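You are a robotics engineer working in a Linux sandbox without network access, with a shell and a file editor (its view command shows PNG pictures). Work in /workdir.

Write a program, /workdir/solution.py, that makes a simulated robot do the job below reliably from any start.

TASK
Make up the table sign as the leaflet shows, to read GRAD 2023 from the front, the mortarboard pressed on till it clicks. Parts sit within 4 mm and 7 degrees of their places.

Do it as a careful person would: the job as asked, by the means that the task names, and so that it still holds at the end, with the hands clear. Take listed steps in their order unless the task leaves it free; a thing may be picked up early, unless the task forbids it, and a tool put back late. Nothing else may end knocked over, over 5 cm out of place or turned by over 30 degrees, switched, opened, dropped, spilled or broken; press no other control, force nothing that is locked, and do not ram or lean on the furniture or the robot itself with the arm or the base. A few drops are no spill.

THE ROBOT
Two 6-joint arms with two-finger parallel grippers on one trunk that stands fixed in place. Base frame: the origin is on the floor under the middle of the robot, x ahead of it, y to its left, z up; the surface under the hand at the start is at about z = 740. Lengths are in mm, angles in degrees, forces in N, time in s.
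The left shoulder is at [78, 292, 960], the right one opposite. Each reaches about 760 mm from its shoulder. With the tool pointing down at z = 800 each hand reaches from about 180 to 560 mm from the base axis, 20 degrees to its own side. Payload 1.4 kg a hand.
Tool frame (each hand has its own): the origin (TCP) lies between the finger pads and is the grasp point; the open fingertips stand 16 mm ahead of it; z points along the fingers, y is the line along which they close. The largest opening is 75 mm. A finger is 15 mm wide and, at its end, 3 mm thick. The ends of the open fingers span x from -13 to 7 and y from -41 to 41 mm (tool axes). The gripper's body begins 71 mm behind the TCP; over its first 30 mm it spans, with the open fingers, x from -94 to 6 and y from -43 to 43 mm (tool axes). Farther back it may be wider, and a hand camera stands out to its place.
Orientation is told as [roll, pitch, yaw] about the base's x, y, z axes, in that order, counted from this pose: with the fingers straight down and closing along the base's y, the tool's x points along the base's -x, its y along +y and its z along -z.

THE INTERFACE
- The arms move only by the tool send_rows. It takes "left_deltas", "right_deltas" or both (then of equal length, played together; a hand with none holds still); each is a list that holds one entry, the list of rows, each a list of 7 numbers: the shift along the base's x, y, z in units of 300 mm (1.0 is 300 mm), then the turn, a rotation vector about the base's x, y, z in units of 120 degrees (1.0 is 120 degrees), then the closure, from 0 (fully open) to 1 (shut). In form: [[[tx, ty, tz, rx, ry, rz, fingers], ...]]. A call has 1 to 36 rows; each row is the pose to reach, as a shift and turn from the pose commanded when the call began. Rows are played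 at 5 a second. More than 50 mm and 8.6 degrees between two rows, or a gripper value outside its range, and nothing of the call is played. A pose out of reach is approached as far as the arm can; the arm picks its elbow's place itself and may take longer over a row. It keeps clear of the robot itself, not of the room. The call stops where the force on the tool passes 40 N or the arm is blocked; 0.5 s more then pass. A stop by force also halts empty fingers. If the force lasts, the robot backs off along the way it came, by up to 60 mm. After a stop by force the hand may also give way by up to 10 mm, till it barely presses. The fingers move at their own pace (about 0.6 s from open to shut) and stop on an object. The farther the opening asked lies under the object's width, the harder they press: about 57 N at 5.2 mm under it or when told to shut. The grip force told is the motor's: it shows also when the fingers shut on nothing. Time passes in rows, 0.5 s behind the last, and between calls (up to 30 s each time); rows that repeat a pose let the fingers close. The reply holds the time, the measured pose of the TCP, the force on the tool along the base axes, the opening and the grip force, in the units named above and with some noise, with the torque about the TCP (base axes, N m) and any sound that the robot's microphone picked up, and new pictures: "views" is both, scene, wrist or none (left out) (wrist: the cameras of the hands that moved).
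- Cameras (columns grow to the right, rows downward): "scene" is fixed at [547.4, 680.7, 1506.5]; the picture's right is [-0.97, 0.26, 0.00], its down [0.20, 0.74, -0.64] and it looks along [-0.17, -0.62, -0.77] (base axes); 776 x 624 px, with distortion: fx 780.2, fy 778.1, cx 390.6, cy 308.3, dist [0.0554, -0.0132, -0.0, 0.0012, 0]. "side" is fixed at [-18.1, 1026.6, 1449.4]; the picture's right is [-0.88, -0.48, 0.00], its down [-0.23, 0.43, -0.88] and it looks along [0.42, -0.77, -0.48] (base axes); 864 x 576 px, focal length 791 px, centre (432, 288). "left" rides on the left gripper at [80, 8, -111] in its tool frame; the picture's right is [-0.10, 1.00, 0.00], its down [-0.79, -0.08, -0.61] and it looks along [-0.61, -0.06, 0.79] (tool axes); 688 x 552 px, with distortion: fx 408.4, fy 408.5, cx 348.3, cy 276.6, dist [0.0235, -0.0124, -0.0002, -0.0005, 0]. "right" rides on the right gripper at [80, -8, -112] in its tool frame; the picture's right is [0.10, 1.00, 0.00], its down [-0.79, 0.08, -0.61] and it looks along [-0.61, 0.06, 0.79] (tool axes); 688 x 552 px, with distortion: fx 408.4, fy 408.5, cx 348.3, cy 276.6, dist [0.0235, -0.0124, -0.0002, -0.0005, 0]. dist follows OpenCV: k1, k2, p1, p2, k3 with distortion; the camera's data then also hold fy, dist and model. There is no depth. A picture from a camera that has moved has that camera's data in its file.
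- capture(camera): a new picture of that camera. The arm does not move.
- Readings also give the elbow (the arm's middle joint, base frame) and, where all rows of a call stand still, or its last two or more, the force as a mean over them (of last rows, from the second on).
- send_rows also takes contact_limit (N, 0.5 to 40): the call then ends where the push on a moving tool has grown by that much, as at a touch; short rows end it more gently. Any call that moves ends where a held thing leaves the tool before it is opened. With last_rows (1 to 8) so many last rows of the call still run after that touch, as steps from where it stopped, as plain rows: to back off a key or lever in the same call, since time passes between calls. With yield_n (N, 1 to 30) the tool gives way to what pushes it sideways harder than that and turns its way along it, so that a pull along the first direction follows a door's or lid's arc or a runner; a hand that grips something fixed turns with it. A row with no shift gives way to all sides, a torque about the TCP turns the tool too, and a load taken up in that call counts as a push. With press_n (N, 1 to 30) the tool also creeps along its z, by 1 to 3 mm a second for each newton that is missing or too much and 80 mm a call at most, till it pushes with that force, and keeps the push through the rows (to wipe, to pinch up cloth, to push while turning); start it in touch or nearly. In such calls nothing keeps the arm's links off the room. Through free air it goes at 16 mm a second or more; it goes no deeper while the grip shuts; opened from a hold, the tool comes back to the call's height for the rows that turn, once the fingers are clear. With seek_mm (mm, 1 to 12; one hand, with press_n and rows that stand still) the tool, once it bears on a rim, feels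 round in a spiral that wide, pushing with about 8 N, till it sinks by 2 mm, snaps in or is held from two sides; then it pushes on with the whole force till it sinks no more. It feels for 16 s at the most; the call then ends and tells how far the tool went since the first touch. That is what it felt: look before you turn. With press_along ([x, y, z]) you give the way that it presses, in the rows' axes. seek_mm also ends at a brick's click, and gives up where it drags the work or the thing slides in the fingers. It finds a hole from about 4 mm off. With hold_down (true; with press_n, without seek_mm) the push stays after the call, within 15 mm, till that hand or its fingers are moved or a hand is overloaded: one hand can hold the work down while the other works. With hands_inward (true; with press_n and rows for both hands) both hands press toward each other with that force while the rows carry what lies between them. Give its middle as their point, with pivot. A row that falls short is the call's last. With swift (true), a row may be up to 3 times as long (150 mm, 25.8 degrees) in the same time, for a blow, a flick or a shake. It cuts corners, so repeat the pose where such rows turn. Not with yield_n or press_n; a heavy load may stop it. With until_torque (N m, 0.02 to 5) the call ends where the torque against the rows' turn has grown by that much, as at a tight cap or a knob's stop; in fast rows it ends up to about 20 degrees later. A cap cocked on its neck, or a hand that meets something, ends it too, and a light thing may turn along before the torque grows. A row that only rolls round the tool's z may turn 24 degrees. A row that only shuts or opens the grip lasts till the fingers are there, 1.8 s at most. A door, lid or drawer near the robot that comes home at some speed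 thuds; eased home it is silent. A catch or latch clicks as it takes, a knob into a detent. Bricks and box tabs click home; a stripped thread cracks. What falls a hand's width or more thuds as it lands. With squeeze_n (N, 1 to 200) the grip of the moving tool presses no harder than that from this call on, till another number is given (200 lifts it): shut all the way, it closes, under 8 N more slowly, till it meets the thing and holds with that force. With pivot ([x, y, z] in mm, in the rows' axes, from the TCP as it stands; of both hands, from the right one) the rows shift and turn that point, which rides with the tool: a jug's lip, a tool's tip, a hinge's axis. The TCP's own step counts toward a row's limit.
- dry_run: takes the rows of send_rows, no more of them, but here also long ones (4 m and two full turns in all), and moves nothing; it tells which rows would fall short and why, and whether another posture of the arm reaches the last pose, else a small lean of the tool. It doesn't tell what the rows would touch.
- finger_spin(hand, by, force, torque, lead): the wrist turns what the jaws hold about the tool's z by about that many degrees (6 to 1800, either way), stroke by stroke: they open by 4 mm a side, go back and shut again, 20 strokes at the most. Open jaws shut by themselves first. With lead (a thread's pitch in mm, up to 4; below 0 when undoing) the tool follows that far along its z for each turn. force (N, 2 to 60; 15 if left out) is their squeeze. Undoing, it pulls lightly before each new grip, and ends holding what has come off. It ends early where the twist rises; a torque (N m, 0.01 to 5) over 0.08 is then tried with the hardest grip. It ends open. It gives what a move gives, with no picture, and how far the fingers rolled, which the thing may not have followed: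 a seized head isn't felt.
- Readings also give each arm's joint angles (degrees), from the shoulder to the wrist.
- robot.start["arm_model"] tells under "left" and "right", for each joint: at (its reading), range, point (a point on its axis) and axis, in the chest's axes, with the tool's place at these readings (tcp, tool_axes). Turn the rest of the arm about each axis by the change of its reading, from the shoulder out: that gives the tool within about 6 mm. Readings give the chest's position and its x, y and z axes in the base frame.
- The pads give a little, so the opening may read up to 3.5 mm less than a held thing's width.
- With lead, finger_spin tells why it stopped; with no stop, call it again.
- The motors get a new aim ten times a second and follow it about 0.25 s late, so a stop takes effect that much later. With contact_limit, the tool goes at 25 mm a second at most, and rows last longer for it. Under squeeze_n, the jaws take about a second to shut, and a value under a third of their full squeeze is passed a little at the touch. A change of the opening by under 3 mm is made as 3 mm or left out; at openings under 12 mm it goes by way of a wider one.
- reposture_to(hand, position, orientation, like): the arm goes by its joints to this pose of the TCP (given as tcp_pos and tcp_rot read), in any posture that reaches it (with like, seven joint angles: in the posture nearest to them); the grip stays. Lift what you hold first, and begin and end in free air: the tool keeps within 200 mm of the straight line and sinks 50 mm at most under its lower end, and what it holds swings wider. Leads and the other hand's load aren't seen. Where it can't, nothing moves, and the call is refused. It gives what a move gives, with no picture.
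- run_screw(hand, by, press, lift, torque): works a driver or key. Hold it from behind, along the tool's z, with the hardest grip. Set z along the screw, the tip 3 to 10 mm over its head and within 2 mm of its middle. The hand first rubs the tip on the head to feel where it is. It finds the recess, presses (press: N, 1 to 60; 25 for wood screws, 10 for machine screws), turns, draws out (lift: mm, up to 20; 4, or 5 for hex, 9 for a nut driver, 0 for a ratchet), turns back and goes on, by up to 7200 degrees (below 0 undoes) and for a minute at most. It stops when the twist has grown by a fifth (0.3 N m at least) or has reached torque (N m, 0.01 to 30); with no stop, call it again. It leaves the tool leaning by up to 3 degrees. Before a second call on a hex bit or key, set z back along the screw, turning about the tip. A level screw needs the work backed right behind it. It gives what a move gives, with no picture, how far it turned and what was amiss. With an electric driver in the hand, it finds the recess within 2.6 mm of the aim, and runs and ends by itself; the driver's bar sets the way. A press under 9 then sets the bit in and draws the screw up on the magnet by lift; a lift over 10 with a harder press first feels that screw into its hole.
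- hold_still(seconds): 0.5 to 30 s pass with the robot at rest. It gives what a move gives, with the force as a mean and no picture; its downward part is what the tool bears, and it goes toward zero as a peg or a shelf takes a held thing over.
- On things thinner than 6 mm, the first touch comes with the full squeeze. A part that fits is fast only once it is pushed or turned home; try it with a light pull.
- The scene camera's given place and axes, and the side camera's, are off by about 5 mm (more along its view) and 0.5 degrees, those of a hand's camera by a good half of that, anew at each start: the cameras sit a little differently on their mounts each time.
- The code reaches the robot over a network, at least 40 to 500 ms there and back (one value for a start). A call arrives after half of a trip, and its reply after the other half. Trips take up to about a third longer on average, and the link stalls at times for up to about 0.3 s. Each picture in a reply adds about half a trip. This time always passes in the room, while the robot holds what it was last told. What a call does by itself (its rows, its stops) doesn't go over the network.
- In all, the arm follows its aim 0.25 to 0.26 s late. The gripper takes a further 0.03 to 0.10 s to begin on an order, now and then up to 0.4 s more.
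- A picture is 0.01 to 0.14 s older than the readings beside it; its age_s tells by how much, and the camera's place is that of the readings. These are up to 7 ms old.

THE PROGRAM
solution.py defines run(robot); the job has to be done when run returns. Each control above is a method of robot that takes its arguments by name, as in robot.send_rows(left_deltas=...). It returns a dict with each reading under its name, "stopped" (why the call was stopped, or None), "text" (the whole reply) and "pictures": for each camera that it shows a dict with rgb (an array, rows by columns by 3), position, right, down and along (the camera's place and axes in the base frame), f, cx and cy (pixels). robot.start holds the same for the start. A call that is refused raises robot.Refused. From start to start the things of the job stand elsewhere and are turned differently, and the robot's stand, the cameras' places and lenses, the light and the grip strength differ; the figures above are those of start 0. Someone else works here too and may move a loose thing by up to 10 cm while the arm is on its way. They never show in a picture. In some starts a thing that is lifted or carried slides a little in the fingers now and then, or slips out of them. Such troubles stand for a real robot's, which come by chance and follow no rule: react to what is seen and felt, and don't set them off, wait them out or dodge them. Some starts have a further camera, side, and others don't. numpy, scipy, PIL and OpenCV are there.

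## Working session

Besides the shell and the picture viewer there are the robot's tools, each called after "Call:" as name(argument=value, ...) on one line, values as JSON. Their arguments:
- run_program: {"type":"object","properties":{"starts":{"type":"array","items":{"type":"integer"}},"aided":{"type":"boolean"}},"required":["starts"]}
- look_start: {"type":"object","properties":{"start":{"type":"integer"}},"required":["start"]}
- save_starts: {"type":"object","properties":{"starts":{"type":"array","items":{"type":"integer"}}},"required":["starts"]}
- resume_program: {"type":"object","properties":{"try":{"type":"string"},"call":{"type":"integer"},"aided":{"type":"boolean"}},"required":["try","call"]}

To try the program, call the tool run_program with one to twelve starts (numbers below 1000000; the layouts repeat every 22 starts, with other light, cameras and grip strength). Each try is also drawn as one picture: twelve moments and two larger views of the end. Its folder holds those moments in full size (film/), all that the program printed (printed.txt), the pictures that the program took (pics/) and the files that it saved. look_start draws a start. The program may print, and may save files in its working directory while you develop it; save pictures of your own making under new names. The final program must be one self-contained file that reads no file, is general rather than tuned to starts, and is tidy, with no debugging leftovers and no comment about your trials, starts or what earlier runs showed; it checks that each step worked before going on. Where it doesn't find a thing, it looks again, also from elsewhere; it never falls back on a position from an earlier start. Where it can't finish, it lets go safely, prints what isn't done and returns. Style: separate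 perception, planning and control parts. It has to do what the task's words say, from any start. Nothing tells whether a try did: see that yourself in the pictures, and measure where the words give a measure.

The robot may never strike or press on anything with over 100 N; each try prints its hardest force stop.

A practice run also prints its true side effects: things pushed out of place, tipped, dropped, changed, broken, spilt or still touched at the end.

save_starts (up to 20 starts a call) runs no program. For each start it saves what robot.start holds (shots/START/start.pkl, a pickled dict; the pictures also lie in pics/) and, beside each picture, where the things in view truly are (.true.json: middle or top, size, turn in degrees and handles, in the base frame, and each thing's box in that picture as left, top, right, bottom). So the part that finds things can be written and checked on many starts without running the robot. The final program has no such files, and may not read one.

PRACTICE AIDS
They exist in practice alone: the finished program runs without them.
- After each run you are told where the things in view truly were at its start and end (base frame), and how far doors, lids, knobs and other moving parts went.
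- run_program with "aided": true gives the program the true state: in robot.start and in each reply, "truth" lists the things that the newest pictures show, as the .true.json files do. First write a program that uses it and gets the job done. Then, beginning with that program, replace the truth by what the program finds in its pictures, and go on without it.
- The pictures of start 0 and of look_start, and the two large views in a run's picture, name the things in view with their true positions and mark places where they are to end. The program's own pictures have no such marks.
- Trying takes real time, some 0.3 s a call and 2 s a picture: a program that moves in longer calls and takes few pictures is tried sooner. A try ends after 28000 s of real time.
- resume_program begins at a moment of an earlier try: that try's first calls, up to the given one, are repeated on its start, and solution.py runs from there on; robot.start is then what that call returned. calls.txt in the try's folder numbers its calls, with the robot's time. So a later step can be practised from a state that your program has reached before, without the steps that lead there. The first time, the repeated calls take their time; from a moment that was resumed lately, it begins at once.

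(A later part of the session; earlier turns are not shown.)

```bash
cd /workdir && cp -r src /tmp/src_034 && cat src/a_geometry.py src/b_shapes.py
```

```text
"""Make up the GRAD 2023 table sign.

If need be, the plinth is first slid to where the hands reach all its seats. Each character is
picked up, passed to the other hand, which takes it by its faces, and stood in its slot. The
mortarboard is set on its peg and pressed home. Every reach is guided by the hand cameras.

Lengths are in mm, angles in degrees, and a pose is a 4 x 4 matrix in the base frame.
"""
import collections
import functools
import itertools

import cv2
import numpy as np
from scipy import ndimage
from scipy.sparse import csgraph
from scipy.spatial.transform import Rotation

# ======================================================================================
# Geometry
# ======================================================================================

HANDS = ("left", "right")
CAMERAS = ("scene", *HANDS)
TABLE_Z = 740.0
RAD = np.pi / 180
X, Y, Z = np.eye(3)


def other(hand):
    return "right" if hand == "left" else "left"


def side_of(hand):
    return 1.0 if hand == "left" else -1.0


def wrap(angle):
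    return (angle + 180.0) % 360.0 - 180.0


def unit(v):
    return v / np.maximum(np.linalg.norm(v, axis=-1, keepdims=True), 1e-9)


def pose(rotation=None, position=(0.0, 0.0, 0.0)):
    T = np.eye(4)
    if rotation is not None:
        T[:3, :3] = rotation
    T[:3, 3] = position
    return T


def shift(x=0.0, y=0.0, z=0.0):
    return pose(None, (x, y, z))


def turn(vector):
    """The pose that turns by a rotation vector."""
    return pose(cv2.Rodrigues(np.asarray(vector, float) * RAD)[0])


def axis_turn(axis, angle):
    """The pose that turns about a base axis; an array of angles gives a stack of poses."""
    angle = np.asarray(angle, float) * RAD
    T = np.tile(np.eye(4), angle.shape + (1, 1))
    i, j = (axis + 1) % 3, (axis + 2) % 3
    T[..., i, i] = T[..., j, j] = np.cos(angle)
    T[..., j, i] = np.sin(angle)
    T[..., i, j] = -T[..., j, i]
    return T


def rot_x(angle):
    return axis_turn(0, angle)


def rot_y(angle):
    return axis_turn(1, angle)


def rot_z(angle):
    return axis_turn(2, angle)


def inverse(T):
    return np.linalg.inv(T)


def apply(T, points):
    """Points moved by a pose, or by each of a stack of poses."""
    offset = T[:3, 3] if T.ndim == 2 else T[:, None, :3, 3]
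    return points @ np.swapaxes(T[..., :3, :3], -1, -2) + offset


def rotation_vector(R):
    return Rotation.from_matrix(R[:3, :3]).as_rotvec() / RAD


def nudged(T, step):
    """T shifted by step[:3] and turned about its own origin by step[3:], in the outer axes."""
    return pose(turn(step[3:])[:3, :3] @ T[:3, :3], T[:3, 3] + step[:3])


def difference(T, start):
    """The step for which nudged(start, step) is T."""
    return np.r_[T[:3, 3] - start[:3, 3], rotation_vector(T[:3, :3] @ start[:3, :3].T)]


def apart(T, start):
    """The distance and the angle between two poses."""
    step = difference(T, start)
    return np.linalg.norm(step[:3]), np.linalg.norm(step[3:])


def is_near(T, start, distance, angle):
    return bool(np.all(np.less(apart(T, start), (distance, angle))))


def between(start, end, share):
    return nudged(start, share * difference(end, start))


def heading(v):
    return np.arctan2(v[1], v[0]) / RAD


def cross_matrix(v):
    return np.array([[0, -v[2], v[1]], [v[2], 0, -v[0]], [-v[1], v[0], 0.0]])


def lever(offset):
    """Maps a step about one point to the same step about a point that lies offset from it."""
    A = np.eye(6)
    A[:3, 3:] = -cross_matrix(offset) * RAD
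    return A


def in_axes(T):
    """Maps a step given in the axes of T to the outer axes."""
    return np.kron(np.eye(2), T[:3, :3])


def box_distance(points, low, high):
    gap = np.maximum(np.asarray(low) - points, points - np.asarray(high))
    return np.linalg.norm(np.maximum(gap, 0), axis=-1) + np.minimum(gap.max(axis=-1), 0)


def cylinder_distance(points, centre, radius, low, high):
    """Distance to a cylinder that stands along z."""
    radial = np.hypot(points[..., 0] - centre[0], points[..., 1] - centre[1])
    return box_distance(np.stack([radial, points[..., 2]], -1), (-radius, low), (radius, high))


def rod_distance(points, start, end, radius):
    axis = np.subtract(end, start)
    share = np.clip((points - start) @ axis / max(axis @ axis, 1e-9), 0, 1)
    return np.linalg.norm(points - start - share[..., None] * axis, axis=-1) - radius


def lattice(low, high, step):
    """Points that fill a box from corner to corner, at most a step apart."""
    axes = [np.linspace(a, b, int(np.ceil((b - a) / step)) + 1) for a, b in zip(low, high)]
    return np.stack(np.meshgrid(*axes, indexing="ij"), -1).reshape(-1, len(axes))


def shell(low, high, step):
    """The points of a lattice that lie on the faces of its box."""
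    points = lattice(low, high, step)
    return points[box_distance(points, low, high) > -1e-6]


def circle(centre, radius, corners=20):
    angles = np.arange(corners) * 2 * np.pi / corners
    return np.c_[np.cos(angles), np.sin(angles)] * radius + centre


def rectangle(x0, y0, x1, y1):
    return np.array([(x0, y0), (x1, y0), (x1, y1), (x0, y1)], float)


# ======================================================================================
# Models: the parts of the kit
# ======================================================================================

GOLD, WHITE, NAVY, BLACK = range(4)
CREASE, FOLD, SMOOTH = range(3)

FOOT = 15.0
HALF_THICKNESS = 8.0
LOWER_TIER, UPPER_TIER = 24.0, 78.0
PEG = (104.0, -36.0)
POST_TOP, PIN_TOP = 40.0, 53.5
BOARD, BOARD_LOW, BOARD_TOP, BUTTON_TOP, CROWN = 27.0, 18.0, 22.0, 23.5, 18.0

# Outlines over the foot, seen from the front, with the matter on their left.
OUTLINES = {
    "G": [[(-14.5, 15), (14.5, 15), (26, 26.8), (26, 53.4), (-2.8, 53.4), (-2.8, 41.3),
           (14, 41.3), (14, 31.6), (9.5, 27), (-9.5, 27), (-14, 31.6), (-14, 70.4), (-9.3, 75),
           (9.3, 75), (14, 70.4), (14, 60.5), (26, 60.5), (26, 75.1), (14.5, 87), (-14.5, 87),
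           (-26, 75.1), (-26, 26.8)]],
    "R": [[(-26, 15), (-14, 15), (-14, 43.8), (5.7, 43.8), (14, 36.2), (14, 15), (26, 15),
           (26, 41.6), (18.9, 48.1), (26, 54.6), (26, 75.2), (14.6, 87), (-26, 87)],
          [(-14, 55.8), (-14, 75), (9.5, 75), (14, 70.1), (14, 59.6), (9.9, 55.8)]],
    "A": [[(-26, 15), (-14, 15), (-14, 40.2), (14, 40.2), (14, 15), (26, 15), (26, 70.1),
           (10.7, 87), (-10.7, 87), (-26, 70.1)],
          [(-14, 52.2), (-14, 65.6), (-5.4, 75), (5.4, 75), (14, 65.6), (14, 52.2)]],
    "D": [[(-26, 15), (10.5, 15), (26, 30.5), (26, 71.5), (10.5, 87), (-26, 87)],
          [(-14, 27), (-14, 75), (5.6, 75), (14, 66.6), (14, 35.4), (5.6, 27)]],
    "2": [[(-18, 15), (18, 15), (18, 24), (-9, 24), (-9, 27.6), (18, 43.2), (18, 56.6), (10, 65),
           (-10, 65), (-18, 56.6), (-18, 47.8), (-9, 47.8), (-9, 53.1), (-6.1, 56), (6.1, 56),
           (9, 53.1), (9, 48.4), (-18, 32.8)]],
    "0": [[(-10, 15), (10, 15), (18, 23.5), (18, 56.5), (10, 65), (-10, 65), (-18, 56.5),
           (-18, 23.5)],
          [(-9, 27), (-9, 53), (-6.1, 56), (6.1, 56), (9, 53), (9, 27), (6.1, 24), (-6.1, 24)]],
    "3": [[(-10, 15), (10, 15), (18, 23.5), (18, 37), (15, 40), (18, 43), (18, 56.5), (10, 65),
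           (-10, 65), (-18, 56.5), (-18, 49.5), (-9, 49.5), (-9, 53.1), (-6.1, 56), (6.1, 56),
           (9, 53.1), (9, 47.1), (6, 44.5), (-6, 44.5), (-6, 35.5), (6, 35.5), (9, 33), (9, 27),
           (6.1, 24), (-6.1, 24), (-9, 27), (-9, 30.5), (-18, 30.5), (-18, 23.5)]],
}

# The drawings and titles on the leaflet: their corners on the sheet, and how dark they are.
PRINT = [((75, 167), (195, 215), 1.3), ((-52, 150), (52, 233), 0.55),
         ((-195, 150), (-77, 215), 0.5), ((78, 8), (202, 102), 0.6), ((-53, 76), (47, 106), 0.6),
         ((-58, 30), (60, 76), 1.1), ((-195, 38), (-76, 88), 1.1), ((40, 275), (198, 295), 0.5),
         ((-198, 120), (-72, 135), 0.4)]

# The leaflet's steps in their order: the kind of part, and its seat in the plinth's frame.
# That frame lies under the plinth's middle; x runs along the rows and y to the back.
SEATS = ([(kind, shift(-99 + 66 * i, 30, UPPER_TIER - FOOT)) for i, kind in enumerate("GRAD")]
         + [(kind, shift(-109 + 50 * i, -30, LOWER_TIER - FOOT)) for i, kind in enumerate("2023")]
         + [("cap", shift(*PEG, POST_TOP))])
KINDS = [kind for kind, _ in SEATS]


class Shape:
    """A rigid body: its edges, its distance function, its paint and the ways it can rest.

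    An edge is a row of two ends, the normals of its two faces, its kind and its rounding.
    In a full turn about its z, its edges look alike so many times. A plate has two faces across y.
    """

    def __init__(self, low, high, distance, edges=(), paint=None, rests=(np.eye(4),), likes=1,
                 is_plate=False):
        self.low, self.high = np.array(low, float), np.array(high, float)
        self.centre = (self.low + self.high) / 2
        self.radius = np.linalg.norm(self.high - self.centre)
        self.distance, self.edges, self.paint, self.rests = distance, np.array(edges), paint, rests
        self.symmetries, self.is_plate = rot_z(np.arange(likes) * 360 / likes), is_plate

    def grain(self):
        return max(2.0, self.radius / 35)

    def surface(self):
        """Points all over the body, with their normals."""
        points = lattice(self.low - 0.3, self.high + 0.3, 0.7 * self.grain)
        gap = self.distance(points)
        near = abs(gap) < 0.4 * self.grain
        points, gap = points[near], gap[near]
        normals = unit(np.stack([self.distance(points + 0.3 * axis)
                                 - self.distance(points - 0.3 * axis) for axis in (X, Y, Z)], 1))
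        return points - gap[:, None] * normals, normals

    def paints(self):
        return self.paint(self.surface[0])

    def hull(self):
        return shell(self.low, self.high, self.radius / 4)

    def stances(self):
        """Those ways of resting in which the edges look different."""
        return [rest for i, rest in enumerate(self.rests)
                if not any(np.allclose(rest[2], (earlier @ alike)[2])
                           for earlier in self.rests[:i] for alike in self.symmetries)]

    def lowest(self, T):
        return apply(T, self.edges[:, :3])[:, 2].min()

    def resting(self, turned, x=0.0, y=0.0):
        """The pose, turned as given, that lays the body on the table with its middle at x, y."""
        T = pose(turned[:3, :3])
        middle = apply(T, self.centre)
        return shift(x - middle[0], y - middle[1], TABLE_Z - self.lowest(T)) @ T


def prism_edges(outline, low, high, rounding=0.0, smooth=False, ends=(-1, 1)):
    """The edges of an outline that is drawn out along z."""
    edges = []
    sides = np.roll(outline, -1, 0) - outline
    normals = np.c_[unit(sides[:, ::-1] * (1, -1)), np.zeros(len(sides))]
    for i, (corner, side) in enumerate(zip(outline, sides)):
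        for end in ends:
            z = low if end < 0 else high
            edges.append(np.r_[corner, z, corner + side, z, end * Z, normals[i], CREASE, rounding])
        convex = np.cross(normals[i - 1], normals[i])[2] > 0
        kind = SMOOTH if smooth else CREASE if convex else FOLD
        edges.append(np.r_[corner, low, corner, high, normals[i - 1], normals[i], kind,
                           rounding * (kind == CREASE)])
    return edges


def turned_edges(T, edges):
    edges = np.array(edges)
    vectors = edges[:, :12].reshape(-1, 3) @ T[:3, :3].T
    return list(np.c_[vectors.reshape(-1, 12), edges[:, 12:]])


def character_shape(kind, rounding=0.3):
    """A letter or numeral that stands on its foot at the origin and faces -y."""
    outlines = [np.array(outline, float) for outline in OUTLINES[kind]]
    half, height = outlines[0].max(0)
    foot = np.array([(1.5 - half, 0), (half - 1.5, 0), (half, 1.5), (half, FOOT), (-half, FOOT),
                     (-half, 1.5)])
    edges = [edge for outline in outlines + [foot]
             for edge in prism_edges(outline, -HALF_THICKNESS, HALF_THICKNESS, rounding)]

    margin, scale = np.array([60.0, 40.0]), 4
    face = np.zeros((170 * scale, 120 * scale), np.uint8)
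    for polygons in (outlines, [foot]):
        cv2.fillPoly(face, [np.round((p + margin) * scale).astype(np.int32) for p in polygons], 1)
    field = (ndimage.distance_transform_edt(1 - face) - ndimage.distance_transform_edt(face)
             + face) / scale

    def distance(points):
        cells = (points[..., [2, 0]] + margin[::-1]) * scale
        across = ndimage.map_coordinates(field, np.moveaxis(cells, -1, 0), order=1, mode="nearest")
        through = abs(points[..., 1]) - HALF_THICKNESS
        return (np.hypot(np.maximum(across, 0), np.maximum(through, 0))
                + np.minimum(np.maximum(across, through), 0))

    colour = GOLD if kind.isalpha() else WHITE
    rests = (rot_x(-90), rot_x(90), np.eye(4), rot_y(90), rot_y(-90), rot_y(180))
    return Shape((-half, -HALF_THICKNESS, 0), (half, HALF_THICKNESS, height), distance,
                 turned_edges(rot_x(90), edges),
                 lambda points: np.where(points[:, 2] < FOOT + 0.1, NAVY, colour), rests,
                 likes=2 if kind in "A0" else 1, is_plate=True)


def cap_shape():
    """The mortarboard, standing on its crown with the tassel toward -y."""
    edges = (prism_edges(rectangle(-BOARD, -BOARD, BOARD, BOARD), BOARD_LOW, BOARD_TOP, 0.9)
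             + prism_edges(circle((0, 0), CROWN), 0, BOARD_LOW, smooth=True, ends=(-1,))
             + prism_edges(circle((0, 0), 4.0, 10), BOARD_TOP, BUTTON_TOP, smooth=True, ends=(1,)))
    cord = [((0, -4, 22.5), (0, -28, 22.5), 0.9), ((0, -28.5, 14), (0, -28.5, 6), 2.5)]

    def trim(points):
        return np.minimum.reduce([cylinder_distance(points, (0, 0), 4.0, BOARD_TOP, BUTTON_TOP)]
                                 + [rod_distance(points, *rod) for rod in cord])

    def distance(points):
        board = box_distance(points, (-BOARD, -BOARD, BOARD_LOW), (BOARD, BOARD, BOARD_TOP))
        return np.minimum.reduce([board, cylinder_distance(points, (0, 0), CROWN, 0, BOARD_TOP),
                                  trim(points)])

    on_its_sides = rot_y(heading((BOARD - CROWN, BOARD_LOW))) @ rot_z([0, 90, 180, 270])
    return Shape((-BOARD, -BOARD - 4, 0), (BOARD, BOARD + 4, BUTTON_TOP), distance, edges,
                 lambda points: np.where(trim(points) < 0.3, GOLD, BLACK),
                 rests=(np.eye(4), rot_x(180), *on_its_sides), likes=4)


def plinth_shape(rounding=0.6):
    """The stepped plinth with its eight slots and its peg."""
    profile = np.array([(-60, 2), (60, 2), (60, UPPER_TIER), (0, UPPER_TIER), (0, LOWER_TIER),
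                        (-60, LOWER_TIER)], float)
    edges = turned_edges(pose(np.c_[Y, Z, X]), prism_edges(profile, -145, 145, rounding))
    edges += prism_edges(circle(PEG, 9), LOWER_TIER, POST_TOP, smooth=True)
    edges += prism_edges(circle(PEG, 5, 12), POST_TOP, PIN_TOP - 2, smooth=True, ends=())
    slots = []
    for kind, seat in SEATS[:8]:
        size = np.array([max(OUTLINES[kind][0])[0] + 0.3, HALF_THICKNESS + 0.3])
        middle, floor = seat[:2, 3], seat[2, 3]
        slots.append((np.r_[middle - size, floor], np.r_[middle + size, floor + FOOT + 5]))
        for inward, a, b in zip((Y, -X, -Y, X), range(4), (1, 2, 3, 0)):
            slope = unit(inward + Z)
            for grow, z, faces, kind in ((1, FOOT, (Z, slope), CREASE), (0, 0, (Z, inward), FOLD),
                                         (0, FOOT - 1, (slope, inward), CREASE)):
                corners = rectangle(*(middle - size - grow), *(middle + size + grow))
                edges.append(np.r_[corners[a], floor + z, corners[b], floor + z, *faces, kind, 0])
    lows, highs = np.array(slots).transpose(1, 0, 2)

    def peg(points):
        return np.minimum(cylinder_distance(points, PEG, 9, LOWER_TIER, POST_TOP),
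                          cylinder_distance(points, PEG, 4.8, LOWER_TIER, PIN_TOP))

    def distance(points):
        gap = np.minimum(box_distance(points, (-145, -60, 2), (145, 60, LOWER_TIER)),
                         box_distance(points, (-145, 0, 2), (145, 60, UPPER_TIER)))
        near = gap < 9
        gap[near] = np.maximum(gap[near], -box_distance(points[near, None], lows, highs).min(-1))
        return np.minimum(gap, peg(points))

    return Shape((-145, -60, 0), (145, 60, UPPER_TIER), distance, edges,
                 lambda points: np.where(peg(points) < 0.5, GOLD, NAVY))


def leaflet_shape():
    """The leaflet's stand: its lower edge lies along y, and it leans back toward +x."""
    def distance(points):
        board = box_distance(apply(rot_y(-30), points), (0, -210, 0), (2, 210, 297))
        return np.minimum(board, box_distance(points, (0, -210, 0), (190, 210, 2)))

    return Shape((0, -210, 0), (190, 210, 260), distance)


@functools.lru_cache(None)
def shape_of(kind):
    makers = {"plinth": plinth_shape, "cap": cap_shape, "leaflet": leaflet_shape}
    return makers[kind]() if kind in makers else character_shape(kind)


@functools.lru_cache(None)
def sign_shape(steps):
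    """The plinth with the parts of these steps in their seats, as one body."""
    plinth = shape_of("plinth")
    bodies = [(plinth, np.eye(4))] + [(shape_of(KINDS[step]), SEATS[step][1]) for step in steps]

    def gaps(points):
        return np.array([shape.distance(apply(inverse(T), points)) for shape, T in bodies])

    def paint(points):
        paints = [shape.paint(apply(inverse(T), points)) for shape, T in bodies]
        return np.choose(gaps(points).argmin(0), paints)

    high = np.max([apply(T, shape.high) for shape, T in bodies], 0)
    return Shape(plinth.low, high, lambda points: gaps(points).min(0), plinth.edges, paint)
```

```bash
cd /workdir && cat src/c_robot.py src/d_vision.py
```

```text
# ======================================================================================
# Models: the arms and their grippers
# ======================================================================================

DOWN = pose(np.diag([-1.0, 1.0, -1.0]))
FULL_OPENING = 75.0
JOINT_RANGE = np.array([(-148, 173), (-88, 118), (2, 175), (-88, 88), (2, 178), (-118, 118)], float)
PLAY = np.array([0.15, 0.05, 0, 0, 0, 0])
# How stiffly each joint follows its aim, in N m a radian.
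STIFFNESS = np.array([80.0, 80.0, 80.0, 10.0, 10.0, 10.0])
UPPER_ARM, FOREARM, WRIST_LINK = 264.0, (245.0, 0.0, 60.0), 74.0
WRIST_TO_TOOL = np.array([44.0, 0.0, 166.3])

# A finger from its root to its tip: z, its thickness there, and the x of its back edge.
FINGER = np.array([(-66, 25, -94), (-53, 25, -94), (-40, 19.5, -60), (-28, 14.3, -42),
                   (-12, 7.4, -30), (3.5, 4.7, -19), (16, 2.5, -7)], float)
FINGER_FRONT = 7.0
PALM = ((-94, -43, -101), (6, 43, -66))
# The gripper's motor, the camera's stalk and the camera: two ends and a radius each.
GRIPPER_RODS = [((-44, 0, -110), (-44, 0, -166), 32), ((-20, 0, -125), (85, 0, -122), 10),
                ((87, -8, -120), (87, 8, -120), 17)]
# The arm: the link frame, two ends in that frame and a radius for each rod.
ARM_RODS = [(0, (0, 0, 0), (0, 0, UPPER_ARM), 42), (1, (0, 0, -5), (20, 0, 50), 52),
            (1, (20, 0, 60), FOREARM, 36), (2, (0, 0, 0), (0, 0, -WRIST_LINK), 44),
            (2, (0, 0, -WRIST_LINK), (72, 0, -WRIST_LINK), 42)]


def link_frames(hand, q):
    """The poses of shoulder, elbow, forearm's end, wrist and tool at these joint angles."""
    s = side_of(hand)
    q = np.moveaxis(np.asarray(q, float), -1, 0)
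    shoulder = shift(60, 300 * s, 960) @ rot_z(-s * q[0]) @ shift(20) @ rot_y(q[1])
    elbow = shoulder @ shift(z=UPPER_ARM) @ rot_y(q[2] - 90)
    end = elbow @ shift(*FOREARM) @ rot_y(q[3] - 90)
    wrist = end @ shift(z=-WRIST_LINK) @ rot_x(s * (q[4] - 90)) @ rot_z(s * q[5]) @ DOWN
    return np.stack([shoulder, elbow, end, wrist, wrist @ shift(*WRIST_TO_TOOL)])


def tool_pose(hand, q):
    return link_frames(hand, q)[-1]


def joint_angles(hand, T):
    """The joint angles, elbow up, for a tool pose or a stack of them; NaN where out of reach."""
    s = side_of(hand)
    wrist = T[..., :3, 3] - T[..., :3, :3] @ WRIST_TO_TOOL - (60, 300 * s, 960)
    swing = np.arctan2(wrist[..., 1], wrist[..., 0]) / RAD
    M = rot_z(-swing) @ T @ DOWN
    pitch = np.arctan2(M[..., 0, 2], M[..., 2, 2])
    out = np.hypot(wrist[..., 0], wrist[..., 1]) - 20 + WRIST_LINK * np.sin(pitch)
    up = wrist[..., 2] + WRIST_LINK * np.cos(pitch)
    fore = np.linalg.norm(FOREARM)
    cosine = (out ** 2 + up ** 2 - UPPER_ARM ** 2 - fore ** 2) / (2 * UPPER_ARM * fore)
    bend = np.arccos(np.where(abs(cosine) <= 1, cosine, np.nan))
    lean = np.arctan2(out, up) - np.arctan2(fore * np.sin(bend), UPPER_ARM + fore * cosine)
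    elbow = bend + np.arctan2(FOREARM[2], FOREARM[0])
    return np.stack([-s * swing, lean / RAD, elbow / RAD, wrap((pitch - lean - elbow) / RAD + 180),
                     90 - s * np.arcsin(np.clip(M[..., 1, 2], -1, 1)) / RAD,
                     s * np.arctan2(M[..., 1, 0], M[..., 1, 1]) / RAD], -1)


def joint_room(q):
    """How many degrees the joints are from their limits and from a straight elbow."""
    room = np.minimum(q - JOINT_RANGE[:, 0], JOINT_RANGE[:, 1] - q)
    room[..., 2] = np.minimum(room[..., 2], (q[..., 2] - 25) / 2)
    room[..., 4] -= 15
    return np.nan_to_num(room.min(-1), nan=-90.0)


def tool_jacobian(hand, q):
    """The tool's step for one degree of each joint."""
    poses = tool_pose(hand, q + np.vstack([np.zeros(6), 0.01 * np.eye(6)]))
    return np.stack([difference(T, poses[0]) for T in poses[1:]], 1) / 0.01


def joint_leads(hand, q, point, force):
    """How far the soft joints have to aim beyond q to exert a force at a point of the tool."""
    levers = (lever(tool_pose(hand, q)[:3, :3] @ point) @ tool_jacobian(hand, q))[:3] / RAD / 1000
    return force @ levers / STIFFNESS / RAD


def gravity_levers(hand, q):
    """How far the gripper's weight rises with each joint, in units of 200 mm a radian."""
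    moved = np.asarray(q)[..., None, :] + np.vstack([np.zeros(6), np.eye(6)])
    height = (tool_pose(hand, moved) @ (-40, 0, -110, 1))[..., 2]
    return (height[..., 1:] - height[..., :1]) / RAD / 200


def gripper_shape(opening):
    def distance(points):
        x, y, z = np.moveaxis(points, -1, 0)
        out = abs(y) - opening / 2
        thickness, back = (np.interp(z, FINGER[:, 0], FINGER[:, i]) for i in (1, 2))
        gaps = np.stack([np.maximum(-out, 0.92 * (out - thickness)),
                         np.maximum(x - FINGER_FRONT, 0.7 * (back - x)),
                         np.maximum(z - FINGER[-1, 0], FINGER[0, 0] - z)], -1)
        fingers = np.linalg.norm(np.maximum(gaps, 0), axis=-1) + np.minimum(gaps.max(-1), 0)
        return np.minimum.reduce([fingers, box_distance(points, *PALM)]
                                 + [rod_distance(points, *rod) for rod in GRIPPER_RODS])

    return Shape((-94, -63, -200), (105, 63, 16), distance)


@functools.lru_cache(None)
def gripper_balls(opening):
    """Balls that cover a gripper, as rows of centre and radius; the fingers' come first."""
    balls = []
    for z in (16, 10, 3.5, -4, -12, -20, -28, -40, -53, -66):
        thickness, back = (np.interp(z, FINGER[:, 0], FINGER[:, i]) for i in (1, 2))
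        for x in lattice([back], [FINGER_FRONT], 12 if z > -30 else 25)[:, 0]:
            balls += [(x, sign * (opening / 2 + out), z, 0)
                      for sign in (-1, 1) for out in (0, thickness)]
    balls += [(*point, 0) for point in shell(*PALM, 26)]
    for start, end, radius in GRIPPER_RODS:
        count = int(np.linalg.norm(np.subtract(end, start)) / radius) + 2
        balls += [(*point, radius) for point in np.linspace(start, end, count)]
    return np.array(balls, float)


def finger_outline(hand, opening):
    """The straight pieces of the fingers' outline as their own camera sees it."""
    half, front = opening / 2, 6.6
    lines = []
    for sign, root in ((-1, [(25.1, -53.4), (25.1, -61.5)]), (1, [(21.6, -46)])):
        outer = [(front, sign * (half + out), z) for out, z in [(2.5, 16), (7.4, -11.7)] + root]
        inner = [(x, sign * (half + 0.7), z) for x, z in ((-6.5, 17.3), (-19, 3.5), (-38.6, -28))]
        lines += list(zip(outer, outer[1:])) + list(zip(inner, inner[1:]))
    lines.append(((front - 2, -half - 25.1, -61.5), (front - 25, -half - 25.1, -61.5)))
    lines.append(((front, half - 30, -63.4), (front, half - 12, -63.4)))
    return np.array(lines) * (1, side_of(hand), 1)


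def gripper_screens(hand, opening):
    """Sets of points whose convex hulls hide what the gripper hides from its own camera."""
    half = opening / 2
    screens = [shell((-94, -46, -85), (8, 46, -67), 20),
               shell((-30, half - 38, -72), (7, half + 26, -63), 20)]
    for sign in (-1, 1):
        for pair in zip(FINGER, FINGER[1:]):
            screens.append([(x, sign * (half + out), z) for z, thickness, back in pair
                            for x in (FINGER_FRONT, back) for out in (0, thickness)])
    return [np.array(screen) * (1, side_of(hand), 1) for screen in screens]


class Arm:
    """An arm's last readings, and what is known of the way they differ from the truth."""

    def __init__(self, hand):
        self.hand = hand
        self.offsets = np.zeros(6)
        self.flex = np.array([0, -0.22, -0.07, -0.7, -1.05, 0])
        self.base = shift(450, 0, TABLE_Z)
        self.wander = np.zeros(6)
        self.play = np.zeros(6)
        self.q = self.read = self.opening = None

    def take(self, reply):
        turned = Rotation.from_euler("xyz", reply[self.hand + "_tcp_rot"], degrees=True)
        self.read = pose(turned.as_matrix(), reply[self.hand + "_tcp_pos"]) @ DOWN
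        told = np.delete(reply[self.hand + "_joint angles"], 2)
        exact = joint_angles(self.hand, self.read)
        q = exact if np.all(abs(exact - told) < 1) else told
        if self.q is not None:
            self.play = np.clip(self.play - (q - self.q), -PLAY, PLAY)
        self.q = q
        self.opening = reply[self.hand + "_width"]

    @property
    def stand(self):
        return self.base @ shift(-450, 0, -TABLE_Z)

    def slack(self, q):
        return self.offsets + self.flex * gravity_levers(self.hand, q)

    def frames(self, q):
        """The true link frames at these joint readings."""
        return self.stand @ link_frames(self.hand, q + self.slack(q))

    def angles(self, T):
        """The joint readings at which the tool truly has this pose, or these poses."""
        q = joint_angles(self.hand, inverse(self.stand) @ T)
        return q - self.slack(q - self.offsets)

    @property
    def pose(self):
        """The true pose of the tool now."""
        true = self.stand @ tool_pose(self.hand, self.q + self.slack(self.q) + self.play)
        return nudged(true @ inverse(tool_pose(self.hand, self.q)) @ self.read, self.wander)

    def bodies(self, q=None):
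        """The gripper and the links as shapes with their poses, now or at some joint readings."""
        frames = self.frames(self.q if q is None else q)
        rods = [(apply(frames[link], np.array(ends)), radius) for link, *ends, radius in ARM_RODS]
        ends = np.vstack([ends for ends, _ in rods])

        def distance(points):
            return np.minimum.reduce([rod_distance(points, *ends, radius) for ends, radius in rods])

        return [(gripper_shape(self.opening), self.pose if q is None else frames[-1]),
                (Shape(ends.min(0) - 52, ends.max(0) + 52, distance), np.eye(4))]


# ======================================================================================
# Perception: fitting shapes to a picture
# ======================================================================================

# Brightness and yellowness of each paint against the table, in natural logarithms.
TONES = np.array([(0.05, 1.3), (0.5, 0.05), (-0.7, -0.55), (-0.8, 0.05)], np.float32)
SHADE = 0.5
FEWEST_SAMPLES = 25

# The score is the share of samples that lie on edges; weakest is that of the worst direction.
Fit = collections.namedtuple("Fit", "pose information gradient score weakest")
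Outline = collections.namedtuple("Outline", "points tangents outward")


class Picture:
    """A camera's picture. Points that go with it are given in that camera's frame."""

    def __init__(self, camera, data):
        self.camera = camera
        self.rgb = np.asarray(data["rgb"])
        self.height, self.width = self.rgb.shape[:2]
        self.focal = np.array([data["f"], data.get("fy", data["f"])])
        self.centre = np.array([data["cx"], data["cy"]])
        self.lens = np.asarray(data.get("dist", np.zeros(5)), float)
        u, _, vt = np.linalg.svd(np.c_[data["right"], data["down"], data["along"]])
        self.eye = pose(u @ vt, data["position"])
        self.screen = np.zeros((self.height, self.width), np.uint8)

    def gradients(self):
        """The structure tensor of the colours, against the brightness round about."""
        image = cv2.GaussianBlur(self.rgb.astype(np.float32), (0, 0), 0.7)
        dx, dy = (cv2.Scharr(image, -1, *axis, scale=1 / 32) for axis in ((1, 0), (0, 1)))
        mean = np.full((1, 3), 1 / 3, np.float32)
        level = (cv2.GaussianBlur(cv2.transform(image, mean), (0, 0), 4.0) + 30.0) ** 2
        products = (dx * dx, dx * dy, dy * dy)
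        return np.dstack([cv2.transform(product, mean) / level for product in products])

    def tones(self):
        """Brightness and yellowness against the picture's greys, at halving resolutions."""
        image = self.rgb.astype(np.float32) + 12
        bright, yellow = np.log(image.mean(2)), 1.3 * np.log(image[..., 0] / image[..., 2])
        grey = (abs(yellow) < 0.3) & (bright > np.log(75)) & (self.screen == 0)
        levels = [np.dstack([tone - np.median(tone[grey] if grey.any() else tone)
                             for tone in (bright, yellow)])]
        for _ in range(3):
            levels.append(cv2.pyrDown(levels[-1]))
        return levels

    def project(self, points):
        xy = points[..., :2] / np.maximum(points[..., 2:], 1.0)
        x, y = xy[..., 0], xy[..., 1]
        r2 = np.minimum(x * x + y * y, 2.0)
        k1, k2, p1, p2, k3 = self.lens
        radial = 1 + r2 * (k1 + r2 * (k2 + r2 * k3))
        bent = np.stack([x * radial + 2 * p1 * x * y + p2 * (r2 + 2 * x * x),
                         y * radial + p1 * (r2 + 2 * y * y) + 2 * p2 * x * y], -1)
        return bent * self.focal + self.centre

    def shows(self, points):
        """Which points lie in the picture and aren't screened by the camera's own gripper."""
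        pixels = self.project(points)
        size = np.array([self.width, self.height])
        inside = (points[..., 2] > 30) & ((pixels > 3) & (pixels < size - 4)).all(-1)
        cells = np.where(inside[..., None], pixels, 0).astype(int)
        return inside & (self.screen[cells[..., 1], cells[..., 0]] == 0)

    def hide(self, hulls):
        for points in hulls:
            corners = np.round(self.project(points)).astype(np.int32)
            cv2.fillConvexPoly(self.screen, cv2.convexHull(corners), 1)
        self.screen = cv2.dilate(self.screen, np.ones((7, 7), np.uint8))

    def tones_at(self, points, grain):
        """The tones at a 2-D array of points, smoothed to about that many mm."""
        pixels_per_grain = grain * self.focal[0] / max(np.median(points[..., 2]), 50.0)
        level = int(np.clip(np.log2(pixels_per_grain), 0, 3))
        return sample(self.tones[level], self.project(points) / 2 ** level)


def sample(image, pixels, method=cv2.INTER_LINEAR):
    return cv2.remap(image, pixels.astype(np.float32), None, method,
                     borderMode=cv2.BORDER_REPLICATE)


def hidden(points, bodies, margin):
    """Which points lie behind one of the bodies, given as shapes with their poses."""
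    result = np.zeros(len(points), bool)
    for shape, T in bodies:
        back = inverse(T)
        starts = apply(back, points)
        length = np.linalg.norm(points, axis=1)
        rays = (back[:3, 3] - starts) / length[:, None]
        middle = ((shape.centre - starts) * rays).sum(1)
        miss = ((starts + middle[:, None] * rays - shape.centre) ** 2).sum(1)
        half = np.sqrt(np.maximum((shape.radius + 2) ** 2 - miss, 0))
        way, end = np.maximum(middle - half, 1.5), np.minimum(middle + half, length - 25)
        live = np.flatnonzero((way < end) & ~result)
        for count in range(45):
            if not len(live):
                break
            gap = shape.distance(starts[live] + way[live, None] * rays[live]) - margin
            result[live[gap < 0]] = True
            way[live] += np.maximum(gap, 1.0 + 0.15 * count)
            live = live[(gap >= 0) & (way[live] < end[live])]
    return result


def along_lines(picture, lines, T, spacing):
    """Points spread over lines a few pixels apart, with the line that each lies on."""
    ends = picture.project(apply(T, lines))
    length = np.minimum(np.linalg.norm(ends[:, 1] - ends[:, 0], axis=1), 1200)
    counts = np.round(length / max(spacing, length.sum() / 2500)).astype(int)
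    index = np.repeat(np.arange(len(lines)), counts)
    share = (np.arange(len(index)) - (np.cumsum(counts) - counts)[index] + 0.5) / counts[index]
    spans = lines[index, 1] - lines[index, 0]
    return lines[index, 0] + share[:, None] * spans, unit(spans), index


def visible_outline(picture, shape, T, screens):
    """Samples of those edges of a shape that the picture should show."""
    points, tangents, index = along_lines(picture, shape.edges[:, :6].reshape(-1, 2, 3), T, 3.0)
    edges = shape.edges[index]
    first, second, kind, rounding = edges[:, 6:9], edges[:, 9:12], edges[:, 12], edges[:, 13:]
    view = unit(inverse(T)[:3, 3] - points)
    facing = np.stack([(first * view).sum(1), (second * view).sum(1)]) > 0
    inner, rim = facing.all(0), facing.any(0) & ~facing.all(0)
    keep = np.select([kind == FOLD, kind == SMOOTH], [inner, rim], inner | rim)
    keep &= picture.shows(apply(T, points))
    seen = apply(T, points[keep])
    keep[keep] = ~(hidden(seen, [(shape, T)], -0.3) | hidden(seen, screens, 1.5))

    bisector, outward = unit(first + second), unit(np.cross(tangents, view))
    outward *= np.sign((outward * bisector).sum(1, keepdims=True)) * rim[:, None]
    # The edges of a face that is seen edge on fall into one line, of which only the outermost show.
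    crowded = shape.is_plate & keep & (abs(view[:, 1]) < 0.15) & (abs(tangents[:, 1]) < 0.5)
    beyond = (points + 0.3 * outward - 100 * view)[crowded]
    keep[crowded] = rim[crowded] & ~hidden(apply(T, beyond), [(shape, T)], 0.0)
    axis = (first + second) / np.maximum(1 + (first * second).sum(1, keepdims=True), 0.3)
    points = points + rounding * (np.where(rim[:, None], outward, bisector) - axis)
    return Outline(points[keep], tangents[keep], outward[keep])


def project_outline(picture, outline, T):
    """The samples' pixels, their normals, and how far a step of the shape moves them that way."""
    points = apply(T, outline.points)
    pixels = picture.project(points)
    ahead = picture.project(points + 0.5 * outline.tangents @ T[:3, :3].T)
    normals = unit(ahead - pixels)[:, ::-1] * (1, -1)
    slope = np.c_[normals, -(normals * points[:, :2]).sum(1) / points[:, 2]]
    slope *= picture.focal[0] / points[:, 2:]
    return pixels, normals, np.c_[slope, np.cross(points - T[:3, 3], slope) * RAD]


def edge_strength(picture, pixels, normals, offsets):
    """The picture's gradient across and along each sample, at offsets along its normal."""
    tensor = sample(picture.gradients, pixels[:, None] + offsets[:, None] * normals[:, None],
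                    cv2.INTER_CUBIC)
    nx, ny = normals[:, :1], normals[:, 1:]
    across = tensor[..., 0] * nx * nx + 2 * tensor[..., 1] * nx * ny + tensor[..., 2] * ny * ny
    along = tensor[..., 0] + tensor[..., 2] - across
    return np.sqrt(np.maximum(across, 0)), np.sqrt(np.maximum(along, 0))


def nearest_edges(picture, pixels, normals, window):
    """For each sample, the offset of the likeliest edge within a window, and a weight for it."""
    offsets = np.arange(-window - 0.5, window + 0.51, 0.5)
    across, along = edge_strength(picture, pixels, normals, offsets)
    middle = across[:, 1:-1]
    peaks = ((middle > across[:, :-2]) & (middle >= across[:, 2:])
             & (middle > 2.5 * along[:, 1:-1]) & (middle > 0.012))
    merit = peaks * np.sqrt(middle) * np.exp(-0.5 * (offsets[1:-1] / (0.6 * window)) ** 2)
    best = merit.argmax(1) + 1
    before, peak, after = (across[np.arange(len(best)), best + i] for i in (-1, 0, 1))
    found = merit.max(1) > 0
    fine = 0.25 * (before - after) / np.minimum(before - 2 * peak + after, -1e-9)
    return np.where(found, offsets[best] + fine, 0), found * peak / (peak + 0.03)


def pixel_spread(picture, outline, T, covariance):
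    """How many pixels the samples may lie off, as a standard deviation."""
    slopes = project_outline(picture, outline, T)[2]
    return np.sqrt(np.percentile(((slopes @ covariance) * slopes).sum(1), 90))


def rough_fit(picture, outline, T, covariance, random):
    """The pose, among many drawn round T, at which most samples fall on edges."""
    few = Outline(*(part[::len(part) // 150 + 1] for part in outline))
    for _ in range(4):
        spread = pixel_spread(picture, few, T, covariance)
        if spread < 1.0:
            break
        window = int(min(3 * spread + 3, 60))
        pixels, normals, slopes = project_outline(picture, few, T)
        across, along = edge_strength(picture, pixels, normals, np.arange(-window, window + 1.0))
        merit = np.maximum(across - 1.5 * along, 0)
        blur = max(0.7, window / 16)
        merit = ndimage.gaussian_filter1d(
            ndimage.maximum_filter1d(merit / (merit + 0.03), int(1.5 * blur), axis=1), blur, axis=1)
        merit[:, [0, -1]] = merit.mean()
        mean, scatter = np.zeros(6), covariance
        for _ in range(5):
            steps = mean + random.standard_normal((1200, 6)) @ np.linalg.cholesky(scatter).T
            cells = np.clip(np.round(steps @ slopes.T) + window, 0, 2 * window).astype(int)
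            best = steps[np.argsort(-merit[np.arange(len(merit)), cells].sum(1))[:30]]
            mean, scatter = best.mean(0), 1.3 * np.cov(best.T) + 1e-4 * covariance
        T, covariance = nudged(T, best[0]), covariance / 9
    return T


def fine_fit(picture, outline, T, prior, covariance):
    """The least-squares fit of the samples to the picture's edges, near a prior pose."""
    stiffness = np.zeros((7, 7))
    stiffness[:6, :6], stiffness[6, 6] = np.linalg.inv(covariance), 1 / 0.25 ** 2
    noise = 0.25 ** 2 * max(1.0, len(outline.points) / 40)
    for window in (3.0, 2.0, 2.0, 1.5, 1.5):
        pixels, normals, slopes = project_outline(picture, outline, T)
        swell = np.sign((slopes[:, :3] * (outline.outward @ T[:3, :3].T)).sum(1))
        slopes = np.c_[slopes, swell]
        offsets, weights = nearest_edges(picture, pixels, normals, window)
        weights = weights / (1 + (offsets / (0.35 * window)) ** 2) / noise
        information = slopes.T @ (slopes * weights[:, None])
        gradient = slopes.T @ (offsets * weights)
        step = np.linalg.solve(information + stiffness,
                               gradient + stiffness @ np.r_[difference(prior, T), 0])
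        T = nudged(T, step[:6])
    met = (weights > 0) & (abs(offsets - slopes @ step) < 0.8)
    shares = np.linalg.solve(normals.T @ normals + np.eye(2), normals[met].T @ normals[met])
    gradient = gradient - information[:, :6] @ step[:6]
    share = information[:6, 6] / (information[6, 6] + stiffness[6, 6])
    return Fit(T, information[:6, :6] - np.outer(share, information[6, :6]),
               gradient[:6] - share * gradient[6], met.mean(), np.linalg.eigvals(shares).real.min())


def fit_shape(picture, shape, T, covariance, screens, random):
    """The best fit of a shape near a pose, or None where too little of it is in view."""
    outline = visible_outline(picture, shape, T, screens)
    if len(outline.points) < FEWEST_SAMPLES:
        return None
    start = rough_fit(picture, outline, T, covariance, random)
    if pixel_spread(picture, outline, T, np.diag(difference(start, T) ** 2)) > 2:
        outline = visible_outline(picture, shape, start, screens)
        if len(outline.points) < FEWEST_SAMPLES:
            return None
    return fine_fit(picture, outline, start, T, covariance)


def fit_fingers(picture, opening, T, covariance, random):
    points, tangents, _ = along_lines(picture, finger_outline(picture.camera, opening), T, 4.0)
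    keep = picture.shows(apply(T, points))
    outline = Outline(points[keep], tangents[keep], 0 * points[keep])
    fits = [fine_fit(picture, outline, rough_fit(picture, outline, T, covariance, random), T,
                     covariance) for _ in range(3)]
    return max(fits, key=lambda fit: fit.score)


class Patch:
    """The picture round a point, seen straight on at a fixed scale, to match shapes against."""

    def __init__(self, picture, centre, radius, grain, up, screens):
        along = unit(centre)
        right = unit(np.cross(Y, along))
        self.axes = np.c_[right, np.cross(along, right), along]
        self.centre, self.grain, self.up = centre, grain, up
        self.half = int(radius / grain) + 5
        ticks = np.arange(-self.half, self.half + 1) * grain
        points = centre + np.stack(np.meshgrid(ticks, ticks), -1) @ self.axes[:, :2].T
        self.shown = picture.shows(points)
        self.shown[self.shown] = ~hidden(points[self.shown], screens, 1.0)
        self.tones = picture.tones_at(points, grain)
        if self.shown.any():
            plain = self.shown & (abs(self.tones) < 0.35).all(-1)
            self.tones[~self.shown] = np.median(self.tones[plain if plain.any() else self.shown], 0)

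    def draw(self, shape, turned):
        """The shape as it would look here, and the pixel of its middle."""
        points, normals = shape.surface
        R = self.axes.T @ turned[:3, :3]
        depth = np.linalg.norm(self.centre)
        placed = (points - shape.centre) @ R.T + depth * Z
        front = np.flatnonzero(((normals @ R.T) * placed).sum(1) < 0)
        front = front[np.argsort(-placed[front, 2])]
        cells = np.round(placed[front, :2] * depth / placed[front, 2:] / self.grain).astype(int)
        cells = np.clip(cells, 4 - self.half, self.half - 4)
        middle = 3 - cells.min(0)
        cells += middle
        tones = TONES[shape.paints[front]]
        tones[:, 0] -= SHADE * (1 - np.clip(normals[front] @ turned[:3, :3].T @ self.up, 0, 1))
        drawing = np.zeros((*(cells.max(0)[::-1] + 4), 2), np.float32)
        drawing[cells[:, 1], cells[:, 0]] = tones
        return cv2.GaussianBlur(drawing, (0, 0), 0.6), middle

    def match(self, shape, turned):
        """How like the shape the patch is at best, and the shape's middle there."""
        drawing, middle = self.draw(shape, turned)
        likeness = cv2.matchTemplate(self.tones, drawing, cv2.TM_CCOEFF_NORMED)
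        _, best, _, corner = cv2.minMaxLoc(likeness)
        return best, self.centre + self.axes[:, :2] @ (corner + middle - self.half) * self.grain
```

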